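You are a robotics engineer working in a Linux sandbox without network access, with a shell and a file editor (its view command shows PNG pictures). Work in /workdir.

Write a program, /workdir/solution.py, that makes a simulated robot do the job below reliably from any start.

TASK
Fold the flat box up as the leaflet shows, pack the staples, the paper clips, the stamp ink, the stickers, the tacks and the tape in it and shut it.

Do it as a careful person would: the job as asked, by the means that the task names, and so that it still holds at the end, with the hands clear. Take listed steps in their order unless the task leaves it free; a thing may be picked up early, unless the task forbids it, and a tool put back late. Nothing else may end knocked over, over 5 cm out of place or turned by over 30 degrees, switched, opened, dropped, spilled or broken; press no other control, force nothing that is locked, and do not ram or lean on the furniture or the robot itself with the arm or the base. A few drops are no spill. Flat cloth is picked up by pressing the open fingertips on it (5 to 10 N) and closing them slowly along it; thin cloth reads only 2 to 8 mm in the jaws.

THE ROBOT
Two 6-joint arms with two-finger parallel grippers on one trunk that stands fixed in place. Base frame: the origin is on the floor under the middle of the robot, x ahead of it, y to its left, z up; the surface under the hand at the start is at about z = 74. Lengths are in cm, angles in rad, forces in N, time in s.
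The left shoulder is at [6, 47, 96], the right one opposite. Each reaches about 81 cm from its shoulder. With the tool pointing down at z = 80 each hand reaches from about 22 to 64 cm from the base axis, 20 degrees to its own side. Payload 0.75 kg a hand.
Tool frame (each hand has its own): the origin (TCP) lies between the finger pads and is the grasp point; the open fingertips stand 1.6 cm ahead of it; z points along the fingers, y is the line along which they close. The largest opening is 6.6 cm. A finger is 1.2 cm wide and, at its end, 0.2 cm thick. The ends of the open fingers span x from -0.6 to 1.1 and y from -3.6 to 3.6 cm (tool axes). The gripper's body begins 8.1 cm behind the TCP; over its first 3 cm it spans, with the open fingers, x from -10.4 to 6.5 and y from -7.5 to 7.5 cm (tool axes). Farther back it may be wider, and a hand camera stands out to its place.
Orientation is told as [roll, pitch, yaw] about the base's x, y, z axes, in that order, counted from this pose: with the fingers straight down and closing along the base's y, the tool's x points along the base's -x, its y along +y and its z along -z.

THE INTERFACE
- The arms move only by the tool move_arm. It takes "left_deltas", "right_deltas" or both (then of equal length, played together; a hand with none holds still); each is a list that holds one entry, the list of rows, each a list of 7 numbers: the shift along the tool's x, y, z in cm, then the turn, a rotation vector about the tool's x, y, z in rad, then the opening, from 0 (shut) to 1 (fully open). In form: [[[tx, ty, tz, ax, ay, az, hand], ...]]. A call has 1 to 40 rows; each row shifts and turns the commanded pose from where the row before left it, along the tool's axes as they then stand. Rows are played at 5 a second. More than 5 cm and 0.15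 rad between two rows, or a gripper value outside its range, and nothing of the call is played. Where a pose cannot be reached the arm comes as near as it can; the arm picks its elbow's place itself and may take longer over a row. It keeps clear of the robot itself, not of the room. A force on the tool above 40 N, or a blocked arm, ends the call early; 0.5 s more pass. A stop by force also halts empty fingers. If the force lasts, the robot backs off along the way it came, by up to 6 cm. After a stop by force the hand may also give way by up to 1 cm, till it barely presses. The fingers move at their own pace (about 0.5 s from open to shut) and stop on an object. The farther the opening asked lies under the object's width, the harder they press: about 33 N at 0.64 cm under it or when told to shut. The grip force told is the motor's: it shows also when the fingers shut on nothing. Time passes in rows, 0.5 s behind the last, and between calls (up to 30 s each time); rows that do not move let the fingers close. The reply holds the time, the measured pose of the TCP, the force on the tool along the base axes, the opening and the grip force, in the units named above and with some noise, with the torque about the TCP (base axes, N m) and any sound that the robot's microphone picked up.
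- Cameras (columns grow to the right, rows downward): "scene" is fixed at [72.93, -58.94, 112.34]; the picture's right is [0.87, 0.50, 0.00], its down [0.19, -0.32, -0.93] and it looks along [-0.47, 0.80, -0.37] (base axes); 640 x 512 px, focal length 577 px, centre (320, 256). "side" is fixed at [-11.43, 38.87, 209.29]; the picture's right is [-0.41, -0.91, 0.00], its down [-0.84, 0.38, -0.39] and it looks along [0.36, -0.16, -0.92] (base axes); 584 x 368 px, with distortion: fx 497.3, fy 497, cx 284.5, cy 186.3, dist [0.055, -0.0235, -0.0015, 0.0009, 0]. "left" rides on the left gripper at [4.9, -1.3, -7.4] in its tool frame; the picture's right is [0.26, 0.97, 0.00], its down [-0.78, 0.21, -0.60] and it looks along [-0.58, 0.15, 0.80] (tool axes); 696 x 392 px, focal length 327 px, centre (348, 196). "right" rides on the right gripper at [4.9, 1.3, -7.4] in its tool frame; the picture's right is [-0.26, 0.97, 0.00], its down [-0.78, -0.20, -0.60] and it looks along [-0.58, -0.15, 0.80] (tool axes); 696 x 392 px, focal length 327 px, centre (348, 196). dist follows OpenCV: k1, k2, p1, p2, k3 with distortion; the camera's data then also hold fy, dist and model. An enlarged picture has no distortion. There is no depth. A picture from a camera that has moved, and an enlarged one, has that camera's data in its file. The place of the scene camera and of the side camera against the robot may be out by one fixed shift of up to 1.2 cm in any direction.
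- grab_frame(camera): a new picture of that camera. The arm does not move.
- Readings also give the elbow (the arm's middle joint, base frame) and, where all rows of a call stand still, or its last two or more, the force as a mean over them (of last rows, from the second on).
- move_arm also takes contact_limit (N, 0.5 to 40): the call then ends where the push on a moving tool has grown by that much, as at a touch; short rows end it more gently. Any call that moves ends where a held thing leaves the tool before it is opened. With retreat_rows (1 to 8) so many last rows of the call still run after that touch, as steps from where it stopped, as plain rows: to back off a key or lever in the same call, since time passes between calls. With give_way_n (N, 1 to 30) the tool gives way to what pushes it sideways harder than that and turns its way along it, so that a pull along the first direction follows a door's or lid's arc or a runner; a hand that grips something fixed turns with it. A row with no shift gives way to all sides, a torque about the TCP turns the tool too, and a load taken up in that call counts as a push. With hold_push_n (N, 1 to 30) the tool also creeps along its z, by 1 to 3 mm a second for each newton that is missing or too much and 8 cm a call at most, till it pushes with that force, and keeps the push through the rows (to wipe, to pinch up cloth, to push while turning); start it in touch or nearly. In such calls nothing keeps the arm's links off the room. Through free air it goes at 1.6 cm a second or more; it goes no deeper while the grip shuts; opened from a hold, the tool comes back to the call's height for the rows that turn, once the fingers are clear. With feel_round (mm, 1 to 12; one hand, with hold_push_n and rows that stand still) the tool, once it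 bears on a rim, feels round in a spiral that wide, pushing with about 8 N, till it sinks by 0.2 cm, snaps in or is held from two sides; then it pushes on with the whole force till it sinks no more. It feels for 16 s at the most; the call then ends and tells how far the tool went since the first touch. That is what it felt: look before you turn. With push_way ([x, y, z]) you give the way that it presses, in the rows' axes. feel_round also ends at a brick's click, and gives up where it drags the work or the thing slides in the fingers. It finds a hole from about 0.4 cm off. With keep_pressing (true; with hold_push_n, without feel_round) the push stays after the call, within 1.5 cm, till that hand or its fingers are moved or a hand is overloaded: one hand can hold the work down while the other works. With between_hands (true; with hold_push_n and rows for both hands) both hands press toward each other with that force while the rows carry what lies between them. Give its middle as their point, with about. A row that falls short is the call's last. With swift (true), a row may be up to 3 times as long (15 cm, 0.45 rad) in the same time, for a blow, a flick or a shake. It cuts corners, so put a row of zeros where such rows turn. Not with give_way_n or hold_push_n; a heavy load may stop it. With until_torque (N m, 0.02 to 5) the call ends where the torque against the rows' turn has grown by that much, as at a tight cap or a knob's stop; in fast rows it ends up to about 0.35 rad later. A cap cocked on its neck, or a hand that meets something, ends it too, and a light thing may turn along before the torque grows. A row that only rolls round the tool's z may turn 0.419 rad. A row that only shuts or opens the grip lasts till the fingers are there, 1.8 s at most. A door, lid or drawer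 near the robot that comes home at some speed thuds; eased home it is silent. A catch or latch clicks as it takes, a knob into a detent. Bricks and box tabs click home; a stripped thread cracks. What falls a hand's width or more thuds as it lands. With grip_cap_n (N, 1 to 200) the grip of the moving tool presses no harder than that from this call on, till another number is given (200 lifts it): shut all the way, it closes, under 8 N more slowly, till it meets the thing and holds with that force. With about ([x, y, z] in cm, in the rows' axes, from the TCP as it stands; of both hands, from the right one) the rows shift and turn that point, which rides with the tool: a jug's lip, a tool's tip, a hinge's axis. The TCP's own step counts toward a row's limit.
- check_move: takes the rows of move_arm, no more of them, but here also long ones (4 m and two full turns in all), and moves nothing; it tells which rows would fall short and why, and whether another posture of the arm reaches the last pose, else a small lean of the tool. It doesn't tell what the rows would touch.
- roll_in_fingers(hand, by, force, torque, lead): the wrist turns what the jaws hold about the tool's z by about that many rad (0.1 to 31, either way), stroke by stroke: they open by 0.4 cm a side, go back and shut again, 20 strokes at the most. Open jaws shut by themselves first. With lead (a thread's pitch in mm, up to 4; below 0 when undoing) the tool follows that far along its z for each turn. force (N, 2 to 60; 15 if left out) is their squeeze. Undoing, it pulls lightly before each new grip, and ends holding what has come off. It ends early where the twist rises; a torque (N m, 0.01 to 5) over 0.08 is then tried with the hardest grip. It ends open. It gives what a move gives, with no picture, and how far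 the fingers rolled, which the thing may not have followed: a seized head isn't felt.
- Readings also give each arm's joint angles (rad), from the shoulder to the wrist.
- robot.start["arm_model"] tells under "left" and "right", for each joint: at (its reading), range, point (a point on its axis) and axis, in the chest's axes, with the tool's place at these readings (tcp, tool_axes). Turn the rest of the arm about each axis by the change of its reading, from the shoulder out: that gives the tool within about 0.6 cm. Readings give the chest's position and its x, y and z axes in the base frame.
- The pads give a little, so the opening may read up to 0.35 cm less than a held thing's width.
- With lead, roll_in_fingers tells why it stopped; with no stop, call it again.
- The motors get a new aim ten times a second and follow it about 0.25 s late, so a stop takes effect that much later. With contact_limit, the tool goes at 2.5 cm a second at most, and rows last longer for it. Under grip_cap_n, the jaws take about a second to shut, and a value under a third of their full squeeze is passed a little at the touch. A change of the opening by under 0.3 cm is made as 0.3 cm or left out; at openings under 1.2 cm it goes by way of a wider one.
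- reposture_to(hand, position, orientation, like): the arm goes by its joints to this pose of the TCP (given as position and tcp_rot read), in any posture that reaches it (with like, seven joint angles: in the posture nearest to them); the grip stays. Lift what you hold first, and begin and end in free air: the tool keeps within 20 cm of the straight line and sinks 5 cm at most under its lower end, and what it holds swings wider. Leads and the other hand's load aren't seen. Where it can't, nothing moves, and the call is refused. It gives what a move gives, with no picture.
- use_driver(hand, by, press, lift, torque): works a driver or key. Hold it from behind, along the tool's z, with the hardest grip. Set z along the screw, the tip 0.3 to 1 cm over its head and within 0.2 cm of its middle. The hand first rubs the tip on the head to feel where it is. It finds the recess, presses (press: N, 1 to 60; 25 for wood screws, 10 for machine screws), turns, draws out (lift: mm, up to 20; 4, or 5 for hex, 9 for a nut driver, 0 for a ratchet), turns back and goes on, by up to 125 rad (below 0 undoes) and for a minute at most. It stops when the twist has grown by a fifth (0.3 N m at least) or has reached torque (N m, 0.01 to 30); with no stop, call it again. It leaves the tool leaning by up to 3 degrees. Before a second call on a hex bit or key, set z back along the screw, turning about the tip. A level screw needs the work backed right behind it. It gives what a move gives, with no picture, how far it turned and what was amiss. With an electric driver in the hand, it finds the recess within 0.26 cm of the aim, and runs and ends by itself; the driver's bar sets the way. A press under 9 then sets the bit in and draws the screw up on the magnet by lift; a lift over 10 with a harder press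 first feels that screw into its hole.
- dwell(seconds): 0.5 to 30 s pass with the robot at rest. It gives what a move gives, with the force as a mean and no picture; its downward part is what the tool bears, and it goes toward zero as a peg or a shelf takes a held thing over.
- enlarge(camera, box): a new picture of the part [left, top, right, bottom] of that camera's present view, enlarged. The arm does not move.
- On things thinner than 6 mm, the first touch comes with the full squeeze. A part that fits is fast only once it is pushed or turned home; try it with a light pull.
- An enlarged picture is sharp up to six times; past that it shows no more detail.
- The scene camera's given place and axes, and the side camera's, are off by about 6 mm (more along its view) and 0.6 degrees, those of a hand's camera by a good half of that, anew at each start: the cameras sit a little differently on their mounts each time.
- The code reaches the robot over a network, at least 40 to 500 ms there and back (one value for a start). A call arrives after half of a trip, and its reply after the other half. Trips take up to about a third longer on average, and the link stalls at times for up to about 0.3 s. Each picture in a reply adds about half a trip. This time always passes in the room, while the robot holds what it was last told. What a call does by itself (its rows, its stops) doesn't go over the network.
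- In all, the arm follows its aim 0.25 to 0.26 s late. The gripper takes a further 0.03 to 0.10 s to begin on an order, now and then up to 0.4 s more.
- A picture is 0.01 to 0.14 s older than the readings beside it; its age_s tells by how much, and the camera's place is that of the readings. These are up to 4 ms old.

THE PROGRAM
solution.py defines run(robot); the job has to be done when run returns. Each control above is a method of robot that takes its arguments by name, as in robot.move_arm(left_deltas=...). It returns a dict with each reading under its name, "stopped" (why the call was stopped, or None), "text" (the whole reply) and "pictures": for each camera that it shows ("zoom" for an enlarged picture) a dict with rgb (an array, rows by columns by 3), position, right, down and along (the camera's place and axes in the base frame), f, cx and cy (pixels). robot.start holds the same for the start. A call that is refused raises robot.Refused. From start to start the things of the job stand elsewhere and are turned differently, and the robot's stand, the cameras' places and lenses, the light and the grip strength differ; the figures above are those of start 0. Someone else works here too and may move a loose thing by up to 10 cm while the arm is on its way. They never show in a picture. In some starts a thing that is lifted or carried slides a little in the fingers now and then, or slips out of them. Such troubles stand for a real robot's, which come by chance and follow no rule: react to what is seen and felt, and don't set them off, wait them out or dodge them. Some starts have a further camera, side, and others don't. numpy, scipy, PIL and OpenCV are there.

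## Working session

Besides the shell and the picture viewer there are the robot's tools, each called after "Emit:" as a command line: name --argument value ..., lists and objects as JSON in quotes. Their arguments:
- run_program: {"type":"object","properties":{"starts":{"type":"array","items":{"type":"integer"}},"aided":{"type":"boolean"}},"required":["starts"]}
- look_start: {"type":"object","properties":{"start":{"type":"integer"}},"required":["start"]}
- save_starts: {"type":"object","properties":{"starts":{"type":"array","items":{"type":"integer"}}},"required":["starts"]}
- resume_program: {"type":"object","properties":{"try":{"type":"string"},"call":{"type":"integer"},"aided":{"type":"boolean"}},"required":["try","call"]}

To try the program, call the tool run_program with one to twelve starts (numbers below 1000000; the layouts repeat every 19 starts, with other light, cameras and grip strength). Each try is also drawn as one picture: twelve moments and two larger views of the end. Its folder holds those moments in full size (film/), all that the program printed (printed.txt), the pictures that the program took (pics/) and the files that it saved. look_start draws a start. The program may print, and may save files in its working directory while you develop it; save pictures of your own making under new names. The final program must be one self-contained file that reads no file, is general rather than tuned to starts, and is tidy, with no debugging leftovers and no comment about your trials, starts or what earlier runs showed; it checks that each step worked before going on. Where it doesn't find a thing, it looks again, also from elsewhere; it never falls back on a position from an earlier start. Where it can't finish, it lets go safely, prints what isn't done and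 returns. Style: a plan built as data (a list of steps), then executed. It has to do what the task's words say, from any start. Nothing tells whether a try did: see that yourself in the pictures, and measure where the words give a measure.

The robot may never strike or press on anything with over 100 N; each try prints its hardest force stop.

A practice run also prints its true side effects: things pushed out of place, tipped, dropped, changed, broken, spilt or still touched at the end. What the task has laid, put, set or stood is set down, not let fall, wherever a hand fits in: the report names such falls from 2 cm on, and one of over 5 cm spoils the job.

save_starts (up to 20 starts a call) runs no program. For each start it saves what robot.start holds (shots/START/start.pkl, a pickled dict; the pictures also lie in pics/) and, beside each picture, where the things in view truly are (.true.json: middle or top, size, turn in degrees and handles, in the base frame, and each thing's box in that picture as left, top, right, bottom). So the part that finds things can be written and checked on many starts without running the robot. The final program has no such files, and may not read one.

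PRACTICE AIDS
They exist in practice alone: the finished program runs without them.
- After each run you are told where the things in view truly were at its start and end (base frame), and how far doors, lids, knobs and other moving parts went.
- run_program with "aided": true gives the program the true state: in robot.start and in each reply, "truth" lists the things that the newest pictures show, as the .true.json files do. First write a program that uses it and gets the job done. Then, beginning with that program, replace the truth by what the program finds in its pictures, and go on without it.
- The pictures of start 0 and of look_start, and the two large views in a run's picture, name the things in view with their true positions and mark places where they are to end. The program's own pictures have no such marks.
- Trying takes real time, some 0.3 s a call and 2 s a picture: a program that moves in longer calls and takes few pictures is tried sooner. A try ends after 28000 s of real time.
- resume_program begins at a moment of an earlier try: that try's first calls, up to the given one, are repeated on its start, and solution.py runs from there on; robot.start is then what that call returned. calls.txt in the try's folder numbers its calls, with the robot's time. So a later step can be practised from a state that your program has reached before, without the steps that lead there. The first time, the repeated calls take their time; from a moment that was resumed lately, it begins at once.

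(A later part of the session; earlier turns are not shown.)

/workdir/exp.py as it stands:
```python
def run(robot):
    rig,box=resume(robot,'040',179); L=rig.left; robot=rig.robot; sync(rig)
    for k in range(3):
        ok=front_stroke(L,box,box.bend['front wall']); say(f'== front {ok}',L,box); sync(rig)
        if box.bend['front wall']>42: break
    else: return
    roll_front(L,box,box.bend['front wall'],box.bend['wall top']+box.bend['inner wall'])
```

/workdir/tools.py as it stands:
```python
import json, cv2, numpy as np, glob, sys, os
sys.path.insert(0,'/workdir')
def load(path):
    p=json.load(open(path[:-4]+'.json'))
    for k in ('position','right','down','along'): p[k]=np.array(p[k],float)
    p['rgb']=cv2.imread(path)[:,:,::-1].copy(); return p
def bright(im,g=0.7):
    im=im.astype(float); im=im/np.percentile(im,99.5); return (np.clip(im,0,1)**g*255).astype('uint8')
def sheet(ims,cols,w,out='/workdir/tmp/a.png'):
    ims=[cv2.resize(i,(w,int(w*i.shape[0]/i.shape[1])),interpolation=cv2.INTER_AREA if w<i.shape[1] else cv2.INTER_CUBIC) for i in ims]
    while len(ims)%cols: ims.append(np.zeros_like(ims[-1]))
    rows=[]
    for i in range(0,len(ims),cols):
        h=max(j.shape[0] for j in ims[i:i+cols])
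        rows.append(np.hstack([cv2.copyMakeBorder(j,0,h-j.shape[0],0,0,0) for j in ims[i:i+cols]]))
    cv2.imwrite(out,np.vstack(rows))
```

View /workdir/tmp/a.png

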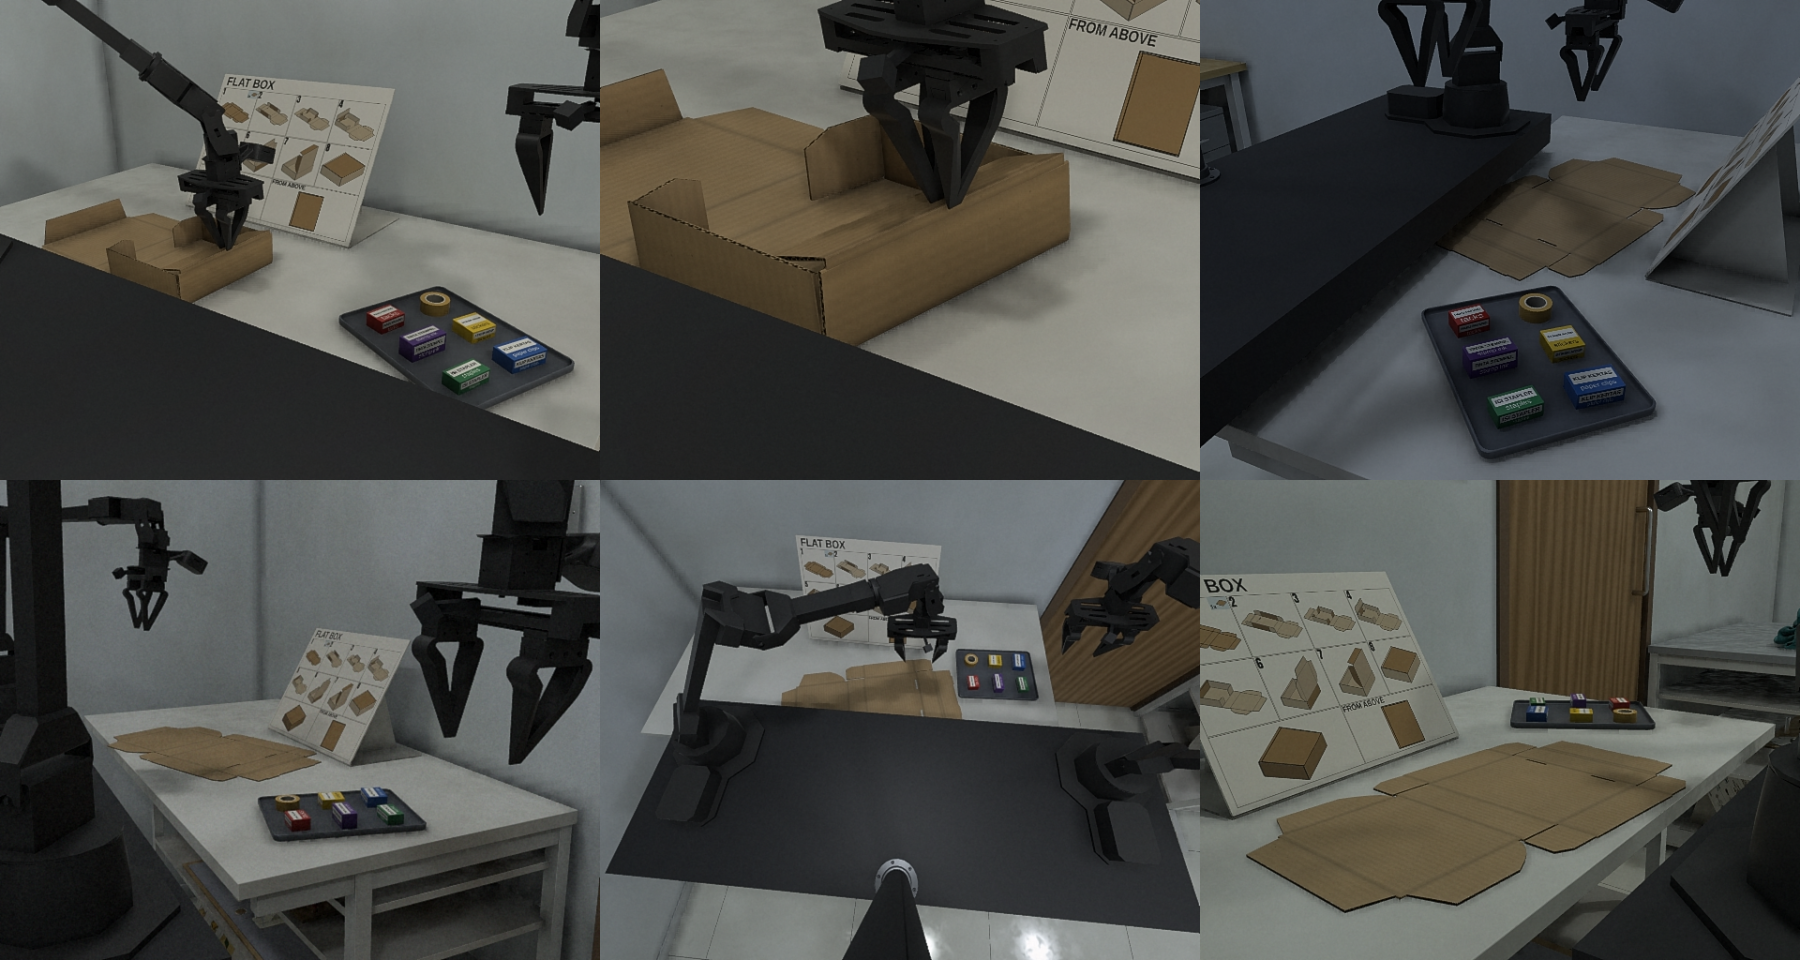

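```bash
cd /workdir; ls; ls src runs | head -80; cat build.sh last.sh; wc -l src/* dev.py exp.py tools.py model.py
```

```text
build.sh
dev.py
exp.py
exp_fold.py
kit.py
last.sh
model.py
pics
runs
shots
solution.py
src
start0
tmp
tools.py
vis0.py
runs:
002_start13
003_start11
004_start11
005_start11
006_start2
007_start13
008_start11
009_start13
010_start11
011_start11
012_start11
013_start11
014_start11
015_start11
016_start11
017_start11
018_start11
019_start11
020_start11
021_start11
022_start11
023_start11
024_start11
025_start11
026_start11
027_start11
028_start11
029_start11
030_start11
031_start11
032_start11
033_start11
034_start11
035_start11
036_start11
037_start11
038_start11
039_start11
040_start11
041_start11

src:
10_geometry.py
20_arm.py
30_view.py
40_blank.py
60_folding.py
#!/bin/bash
cd /workdir; cat src/*.py dev.py exp.py > solution.py; python3 -c "import solution"
#!/bin/bash
# usage: last.sh [cols] [width] -> prints log of the newest run and makes tmp/a.png of its pictures
d=$(ls -d /workdir/runs/* | tail -1); echo $d; cut -c1-260 $d/log.txt; tail -1 $d/printed.txt
python3 - $d $1 $2 <<'P'
import sys; sys.path.insert(0,'/workdir')
from tools import *
fs=[f for f in sorted(glob.glob(sys.argv[1]+'/pics/*.png')) if '/000_' not in f]
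if fs: sheet([bright(cv2.imread(f)) for f in fs],int(sys.argv[2]) if len(sys.argv)>2 else 3,int(sys.argv[3]) if len(sys.argv)>3 else 480)
P
  108 src/10_geometry.py
  216 src/20_arm.py
   37 src/30_view.py
  126 src/40_blank.py
  254 src/60_folding.py
   81 dev.py
    7 exp.py
   16 tools.py
   22 model.py
  867 total
```

```bash
cd /workdir; cat src/10_geometry.py src/20_arm.py src/30_view.py
```

```text
import cv2
import numpy as np
from scipy import ndimage
from scipy.optimize import least_squares
from scipy.spatial.transform import Rotation

# ---------------------------------------------------------------- geometry

X, Y, Z = np.eye(3)
DOWN = np.diag([-1.0, 1.0, -1.0])


def unit(v):
    v = np.asarray(v, float)
    return v / np.linalg.norm(v)


def spin(vector):
    """Rotation matrix of a rotation vector."""
    x, y, z = vector
    angle = (x * x + y * y + z * z) ** 0.5
    if angle < 1e-9:
        return np.eye(3)
    k = np.array([[0, -z, y], [z, 0, -x], [-y, x, 0]]) / angle
    return np.eye(3) + np.sin(angle) * k + (1 - np.cos(angle)) * k @ k


def rot(axis, degrees):
    return spin(unit(axis) * np.radians(degrees))


def turn_of(matrix):
    return Rotation.from_matrix(matrix).as_rotvec()


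def frame(along, across):
    """Tool axes with the fingers pointing along one way and closing across another."""
    z = unit(along)
    y = unit(across - z * np.dot(across, z))
    return np.column_stack([np.cross(y, z), y, z])


# ---------------------------------------------------------------- the arms' kinematics

SHOULDER = {"left": np.array([6.0, 47.0, 96.0]), "right": np.array([6.0, -47.0, 96.0])}
HANDED = {"left": -1, "right": 1}
UPPER_ARM, FOREARM, HAND, CROOK = 30.594, 30.0, 19.97, 0.1974
LOWEST = np.array([-3.054, -1.815, 0.035, -3.054, -1.833, -3.054])
HIGHEST = np.array([3.054, 1.222, 3.107, 3.054, 2.199, 3.054])
FLANGE = np.array([[0.0, 0.0, 1.0], [0.0, 1.0, 0.0], [-1.0, 0.0, 0.0]])
STIFFNESS = np.array([50.0, 300.0, 170.0, 40.0, 100.0, 10.0])
TIP_X, TIP_Z, SPAN = 0.38, 1.55, 6.6


def links(side, q):
    """Tool point, tool axes, elbow and wrist at the joint angles q."""
    s = HANDED[side]
    axes = spin(Z * s * q[0]) @ spin(Y * q[1])
    elbow = SHOULDER[side] + axes @ [6.0, 0.0, 30.0]
    axes = axes @ spin(Y * (q[2] - np.pi / 2))
    wrist = elbow + axes[:, 0] * FOREARM
    axes = axes @ spin(X * s * q[3]) @ spin(Y * q[4]) @ spin(X * s * q[5]) @ FLANGE
    return wrist + HAND * axes[:, 2], axes, elbow, wrist


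def forward(side, q):
    return links(side, q)[:2]


def tip_jacobian(side, q, across):
    """How a finger's end, so far off the tool's middle, moves with each joint."""
    def end(angles):
        point, axes = forward(side, angles)
        return point + axes @ [TIP_X, across, TIP_Z]

    return np.column_stack([(end(q + step) - end(q)) / 1e-4 for step in np.eye(6) * 1e-4])


def postures(side, point, axes):
    """Both sets of joint angles that give a tool pose; none where it is too far."""
    s = HANDED[side]
    w = point - HAND * axes[:, 2] - SHOULDER[side]
    far = np.linalg.norm(w)
    if not 5 < far < UPPER_ARM + FOREARM - 0.02:
        return []
    waist = np.arctan2(w[1], w[0])
    lift = np.arccos(w[2] / far) - np.arccos((UPPER_ARM ** 2 + far ** 2 - FOREARM ** 2) / (2 * UPPER_ARM * far))
    bend = np.pi - np.arccos((UPPER_ARM ** 2 + FOREARM ** 2 - far ** 2) / (2 * UPPER_ARM * FOREARM))
    m = (spin(Z * waist) @ spin(Y * (lift + bend - np.pi / 2))).T @ axes @ FLANGE.T
    pitch = np.arccos(np.clip(m[0, 0], -1, 1))
    return [np.array([s * waist, lift - CROOK, bend + CROOK, s * np.arctan2(k * m[1, 0], -k * m[2, 0]),
                      k * pitch, s * np.arctan2(k * m[0, 1], k * m[0, 2])]) for k in (1, -1)]


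def nearest_posture(side, point, axes, like):
    found = postures(side, point, axes)
    return min(found, key=lambda q: np.abs(q - like).sum()) if found else None


def within_limits(q, margin=0.0):
    return q is not None and bool(np.all(q > LOWEST + margin) and np.all(q < HIGHEST - margin))


def by_tip(point, axes, across=0.0):
    """Tool pose that puts the fingers' end, so far off the middle, at a point."""
    return np.asarray(point, float) - axes @ [TIP_X, across, TIP_Z], axes


# ---------------------------------------------------------------- moving an arm

class Trouble(Exception):
    """A step did not work out."""


class Arm:
    """One arm, moved in true coordinates: joint offsets, sag and friction are made up for."""

    push = (np.zeros(3), 0.0)

    def __init__(self, rig, side):
        self.rig, self.side = rig, side
        self.offset = np.zeros(6)
        self.mount = np.zeros(6)
        self.trim = np.zeros(6)
        self.way = np.zeros(6)
        self.opening = SPAN
        self.adrift = True
        self.aim = self.read()
        self.goal = self.joints()

    def reading(self, name):
        return self.rig.last[f"{self.side}_{name}"]

    def read(self):
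        axes = Rotation.from_euler("xyz", self.reading("tcp_rot")).as_matrix() @ DOWN
        return np.array(self.reading("position"), float), axes

    def joints(self):
        return np.delete(np.array(self.reading("joint angles"), float), 2) + self.offset

    def pose(self):
        return forward(self.side, self.joints())

    def lag(self, q, way):
        """How far the joints stay behind their aim, under gravity and friction."""
        point, _, elbow, wrist = links(self.side, q)
        out = [np.hypot(*(p - SHOULDER[self.side])[:2]) for p in (elbow, wrist, point)]
        load = 0.105 * out[0] + 0.08 * out[1] + 0.035 * out[2]
        sag = np.array([0, 2.3 * load, 5, 0, 0, 0])
        friction = np.array([5, 5 + 1.05 * load, 8, 3, 2.5, 5])
        return (way * friction - sag) / 1000 - self.trim

    def strain(self, q):
        """How far beyond their place the joints must aim for a finger to push as it should."""
        force, across = self.push
        if not np.any(force):
            return np.zeros(6)
        return force @ tip_jacobian(self.side, q, across) / 100 / STIFFNESS

    def rows(self, joint_path, openings, pace=1):
        """The rows that take the arm through these true joint angles."""
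        rows = []
        for q, opening in zip(joint_path, openings):
            self.way = np.clip(self.way + (q - self.goal) / 0.002, -1, 1)
            aim = q - self.offset + self.lag(q, self.way) + self.strain(q)
            point, axes = forward(self.side, np.clip(aim, LOWEST + 0.003, HIGHEST - 0.003))
            shift, turn = point - self.aim[0], turn_of(self.aim[1].T @ axes)
            parts = int(max(np.linalg.norm(shift) / 4.9, np.linalg.norm(turn) / 0.148) / pace) + 1
            for part in range(parts):
                now = self.aim[1] @ spin(turn * part / parts)
                rows.append([*map(float, now.T @ shift / parts), *map(float, turn / parts), float(np.clip(opening / SPAN, 0, 1))])
            self.aim, self.goal, self.opening = (point, axes), q, opening
        return rows

    def track(self, poses, step, turn, start=None):
        """Joint angles and openings along straight lines through poses (point, axes[, opening])."""
        q, opening = self.goal if start is None else start, self.opening
        point, axes = forward(self.side, q)
        path, openings = [], []
        for pose in poses:
            wide = pose[2] if len(pose) > 2 else opening
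            shift, twist = pose[0] - point, turn_of(axes.T @ pose[1])
            parts = int(max(np.linalg.norm(shift) / step, np.linalg.norm(twist) / turn) - 1e-6) + 1
            for share in np.arange(1, parts + 1) / parts:
                before, q = q, nearest_posture(self.side, point + share * shift, axes @ spin(share * twist), q)
                if not within_limits(q) or np.abs(q - before).max() > 1.0:
                    raise Trouble(f"the {self.side} hand cannot reach {np.round(pose[0])}")
                path.append(q)
                openings.append(opening + share * (wide - opening))
            point, axes, opening = pose[0], pose[1], wide
        return path, openings

    def play(self, path, openings, **options):
        return self.rig.play({self: self.rows(path, openings, 3 if options.get("swift") else 1)}, **options)

    def move(self, *poses, step=2.5, turn=0.11, **options):
        return self.play(*self.track(poses, step, turn), **options)

    def swing(self, q, opening=None, **options):
        """Goes to joint angles by the straight way in joint space."""
        opening = self.opening if opening is None else opening
        path, last = [], forward(self.side, self.goal)
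        for share in np.linspace(0, 1, 121)[1:]:
            here = self.goal + share * (q - self.goal)
            point, axes = forward(self.side, here)
            if share == 1 or np.linalg.norm(point - last[0]) > 3.2 or np.linalg.norm(turn_of(last[1].T @ axes)) > 0.105:
                path.append(here)
                last = point, axes
        return self.play(path, [opening] * len(path), **options)

    def posture_for(self, poses):
        """The joint angles at the first pose from which all the others can be passed through, or None."""
        found = []
        for q in postures(self.side, *poses[0][:2]):
            try:
                path = self.track(poses, 4.0, 0.2, q)[0]
            except Trouble:
                continue
            if all(within_limits(p, 0.09) for p in path) and min(abs(p[4]) for p in path) > 0.12:
                found.append(q)
        return max(found, key=lambda q: q[4]) if found else None

    def effort(self, poses):
        """How far the joints have to turn to begin a path; infinite if it cannot be followed."""
        q = self.posture_for(poses)
        return np.inf if q is None else np.abs(q - self.goal).max() + 10 * (q[4] < 0)

    def begin(self, poses, opening, height):
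        """Goes over at a safe height to above the first pose of a path."""
        above = [np.r_[poses[0][0][:2], max(height, poses[0][0][2])], poses[0][1]]
        q = self.posture_for([above, *poses])
        if q is None:
            raise Trouble(f"the {self.side} hand cannot work at {np.round(poses[0][0])}")
        self.rise(height)
        self.swing(q, opening, grip_cap_n=200)
        if self.adrift:
            self.rezero()

    def rise(self, height):
        lack = height - forward(self.side, self.goal)[0][2]
        if lack > 0.5:
            self.shift(Z * lack)

    def shift(self, by, **options):
        point, axes = forward(self.side, self.goal)
        return self.move((point + by, axes), **options)

    def grip(self, opening, **options):
        return self.play([self.goal], [opening], **options)

    def give(self):
        """How soft the arm is here, against its stiffness at half reach."""
        return max(0.8, (np.hypot(*(forward(self.side, self.goal)[0] - SHOULDER[self.side])[:2]) / 36) ** 2)

    def miss(self):
        return self.pose()[0] - forward(self.side, self.goal)[0]

    def settle(self, tolerance=0.12, tries=3):
        """In free air: corrects the aim until the hand is where it should be."""
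        for _ in range(tries):
            wanted = self.goal - self.joints()
            if np.linalg.norm(self.miss()) < tolerance and np.abs(wanted).max() < 0.012:
                break
            self.trim -= np.clip(wanted, -0.03, 0.03)
            self.way = np.where(np.abs(wanted) > 0.003, np.sign(wanted), self.way)
            self.play([self.goal], [self.opening])

    def resync(self):
        """After a stop the aim is where the arm has got to."""
        self.goal, self.aim, self.way = self.joints(), self.read(), np.zeros(6)
        self.adrift = True

    def rezero(self):
        """In free air: tells the controller outright where the aim is."""
        turned = Rotation.from_matrix(self.aim[1] @ DOWN).as_euler("xyz")
        self.rig.last = self.rig.robot.reposture_to(hand=self.side, position=self.aim[0].tolist(), orientation=turned.tolist(),
                                                    like=list(self.reading("joint angles")))
        self.adrift = False

    def picture(self):
        """The hand camera's picture with the joint readings at which it was taken."""
        view = View(self.rig.robot.grab_frame(camera=self.side)["pictures"][self.side])
        view.joints = self.joints() - self.offset
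        view.opening = self.reading("opening")
        view.point, view.axes = self.camera(view.joints)
        return view

    def camera(self, joints, offset=None, mount=None):
        offset = self.offset if offset is None else offset
        mount = self.mount if mount is None else mount
        point, axes = forward(self.side, joints + offset)
        place, turned = self.rig.hand_camera[self.side]
        return point + axes @ (place + mount[:3]), axes @ spin(mount[3:]) @ turned


class Rig:
    """The robot, its newest readings and its two arms."""

    def __init__(self, robot):
        self.robot, self.last = robot, robot.start
        self.left, self.right = Arm(self, "left"), Arm(self, "right")
        self.hand_camera = {}
        for arm in (self.left, self.right):
            view, (point, axes) = View(robot.start["pictures"][arm.side]), arm.read()
            self.hand_camera[arm.side] = axes.T @ (view.point - point), axes.T @ view.axes

    def play(self, rows, **options):
        """Plays rows of one or both arms; tells whether all of them were reached."""
        count = max(len(r) for r in rows.values())
        for arm, own in rows.items():
            own += [[0.0] * 6 + [own[-1][6]]] * (count - len(own))
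        for first in range(0, count, 40):
            deltas = {f"{arm.side}_deltas": [own[first:first + 40]] for arm, own in rows.items()}
            self.last = self.robot.move_arm(**deltas, **options)
            if self.last["stopped"] or "out of reach" in self.last["text"]:
                for arm in rows:
                    arm.resync()
                return False
        return True

    def picture(self, camera):
        return View(self.robot.grab_frame(camera=camera)["pictures"][camera])


# ---------------------------------------------------------------- pictures

class View:
    """A picture and the camera that took it."""

    def __init__(self, picture):
        self.rgb = np.asarray(picture["rgb"])
        self.point = np.array(picture["position"], float)
        u, _, v = np.linalg.svd(np.column_stack([picture[k] for k in ("right", "down", "along")]))
        self.axes = u @ v
        self.focal = np.array([picture["f"], picture.get("fy") or picture["f"]], float)
        self.centre = np.array([picture["cx"], picture["cy"]], float) - 0.5
        self.dist = np.zeros(5) if picture.get("dist") is None else np.resize(np.array(picture["dist"], float), 5)
        smooth = cv2.GaussianBlur(self.rgb.astype(np.float32), (0, 0), 0.8)
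        total = smooth.sum(2)
        self.light = total / np.percentile(total, 90)
        self.warmth = (smooth[..., 0] - smooth[..., 2]) / (total + 10)

    def project(self, points, camera=None):
        point, axes = camera or (self.point, self.axes)
        local = (points - point) @ axes
        flat = local[..., :2] / np.maximum(local[..., 2:], 0.5)
        if self.dist.any():
            k1, k2, p1, p2, k3 = self.dist
            x, y = flat[..., 0], flat[..., 1]
            r2 = np.minimum(x * x + y * y, 1.0)
            k = 1 + r2 * (k1 + r2 * (k2 + r2 * k3))
            flat = np.stack([x * k + 2 * p1 * x * y + p2 * (r2 + 2 * x * x), y * k + p1 * (r2 + 2 * y * y) + 2 * p2 * x * y], -1)
        return flat * self.focal + self.centre

    def sample(self, image, pixels):
        return ndimage.map_coordinates(image, [pixels[..., 1], pixels[..., 0]], order=1, cval=np.nan)

    def ahead(self, points):
        return (points - self.point) @ self.axes[:, 2] > 2
```

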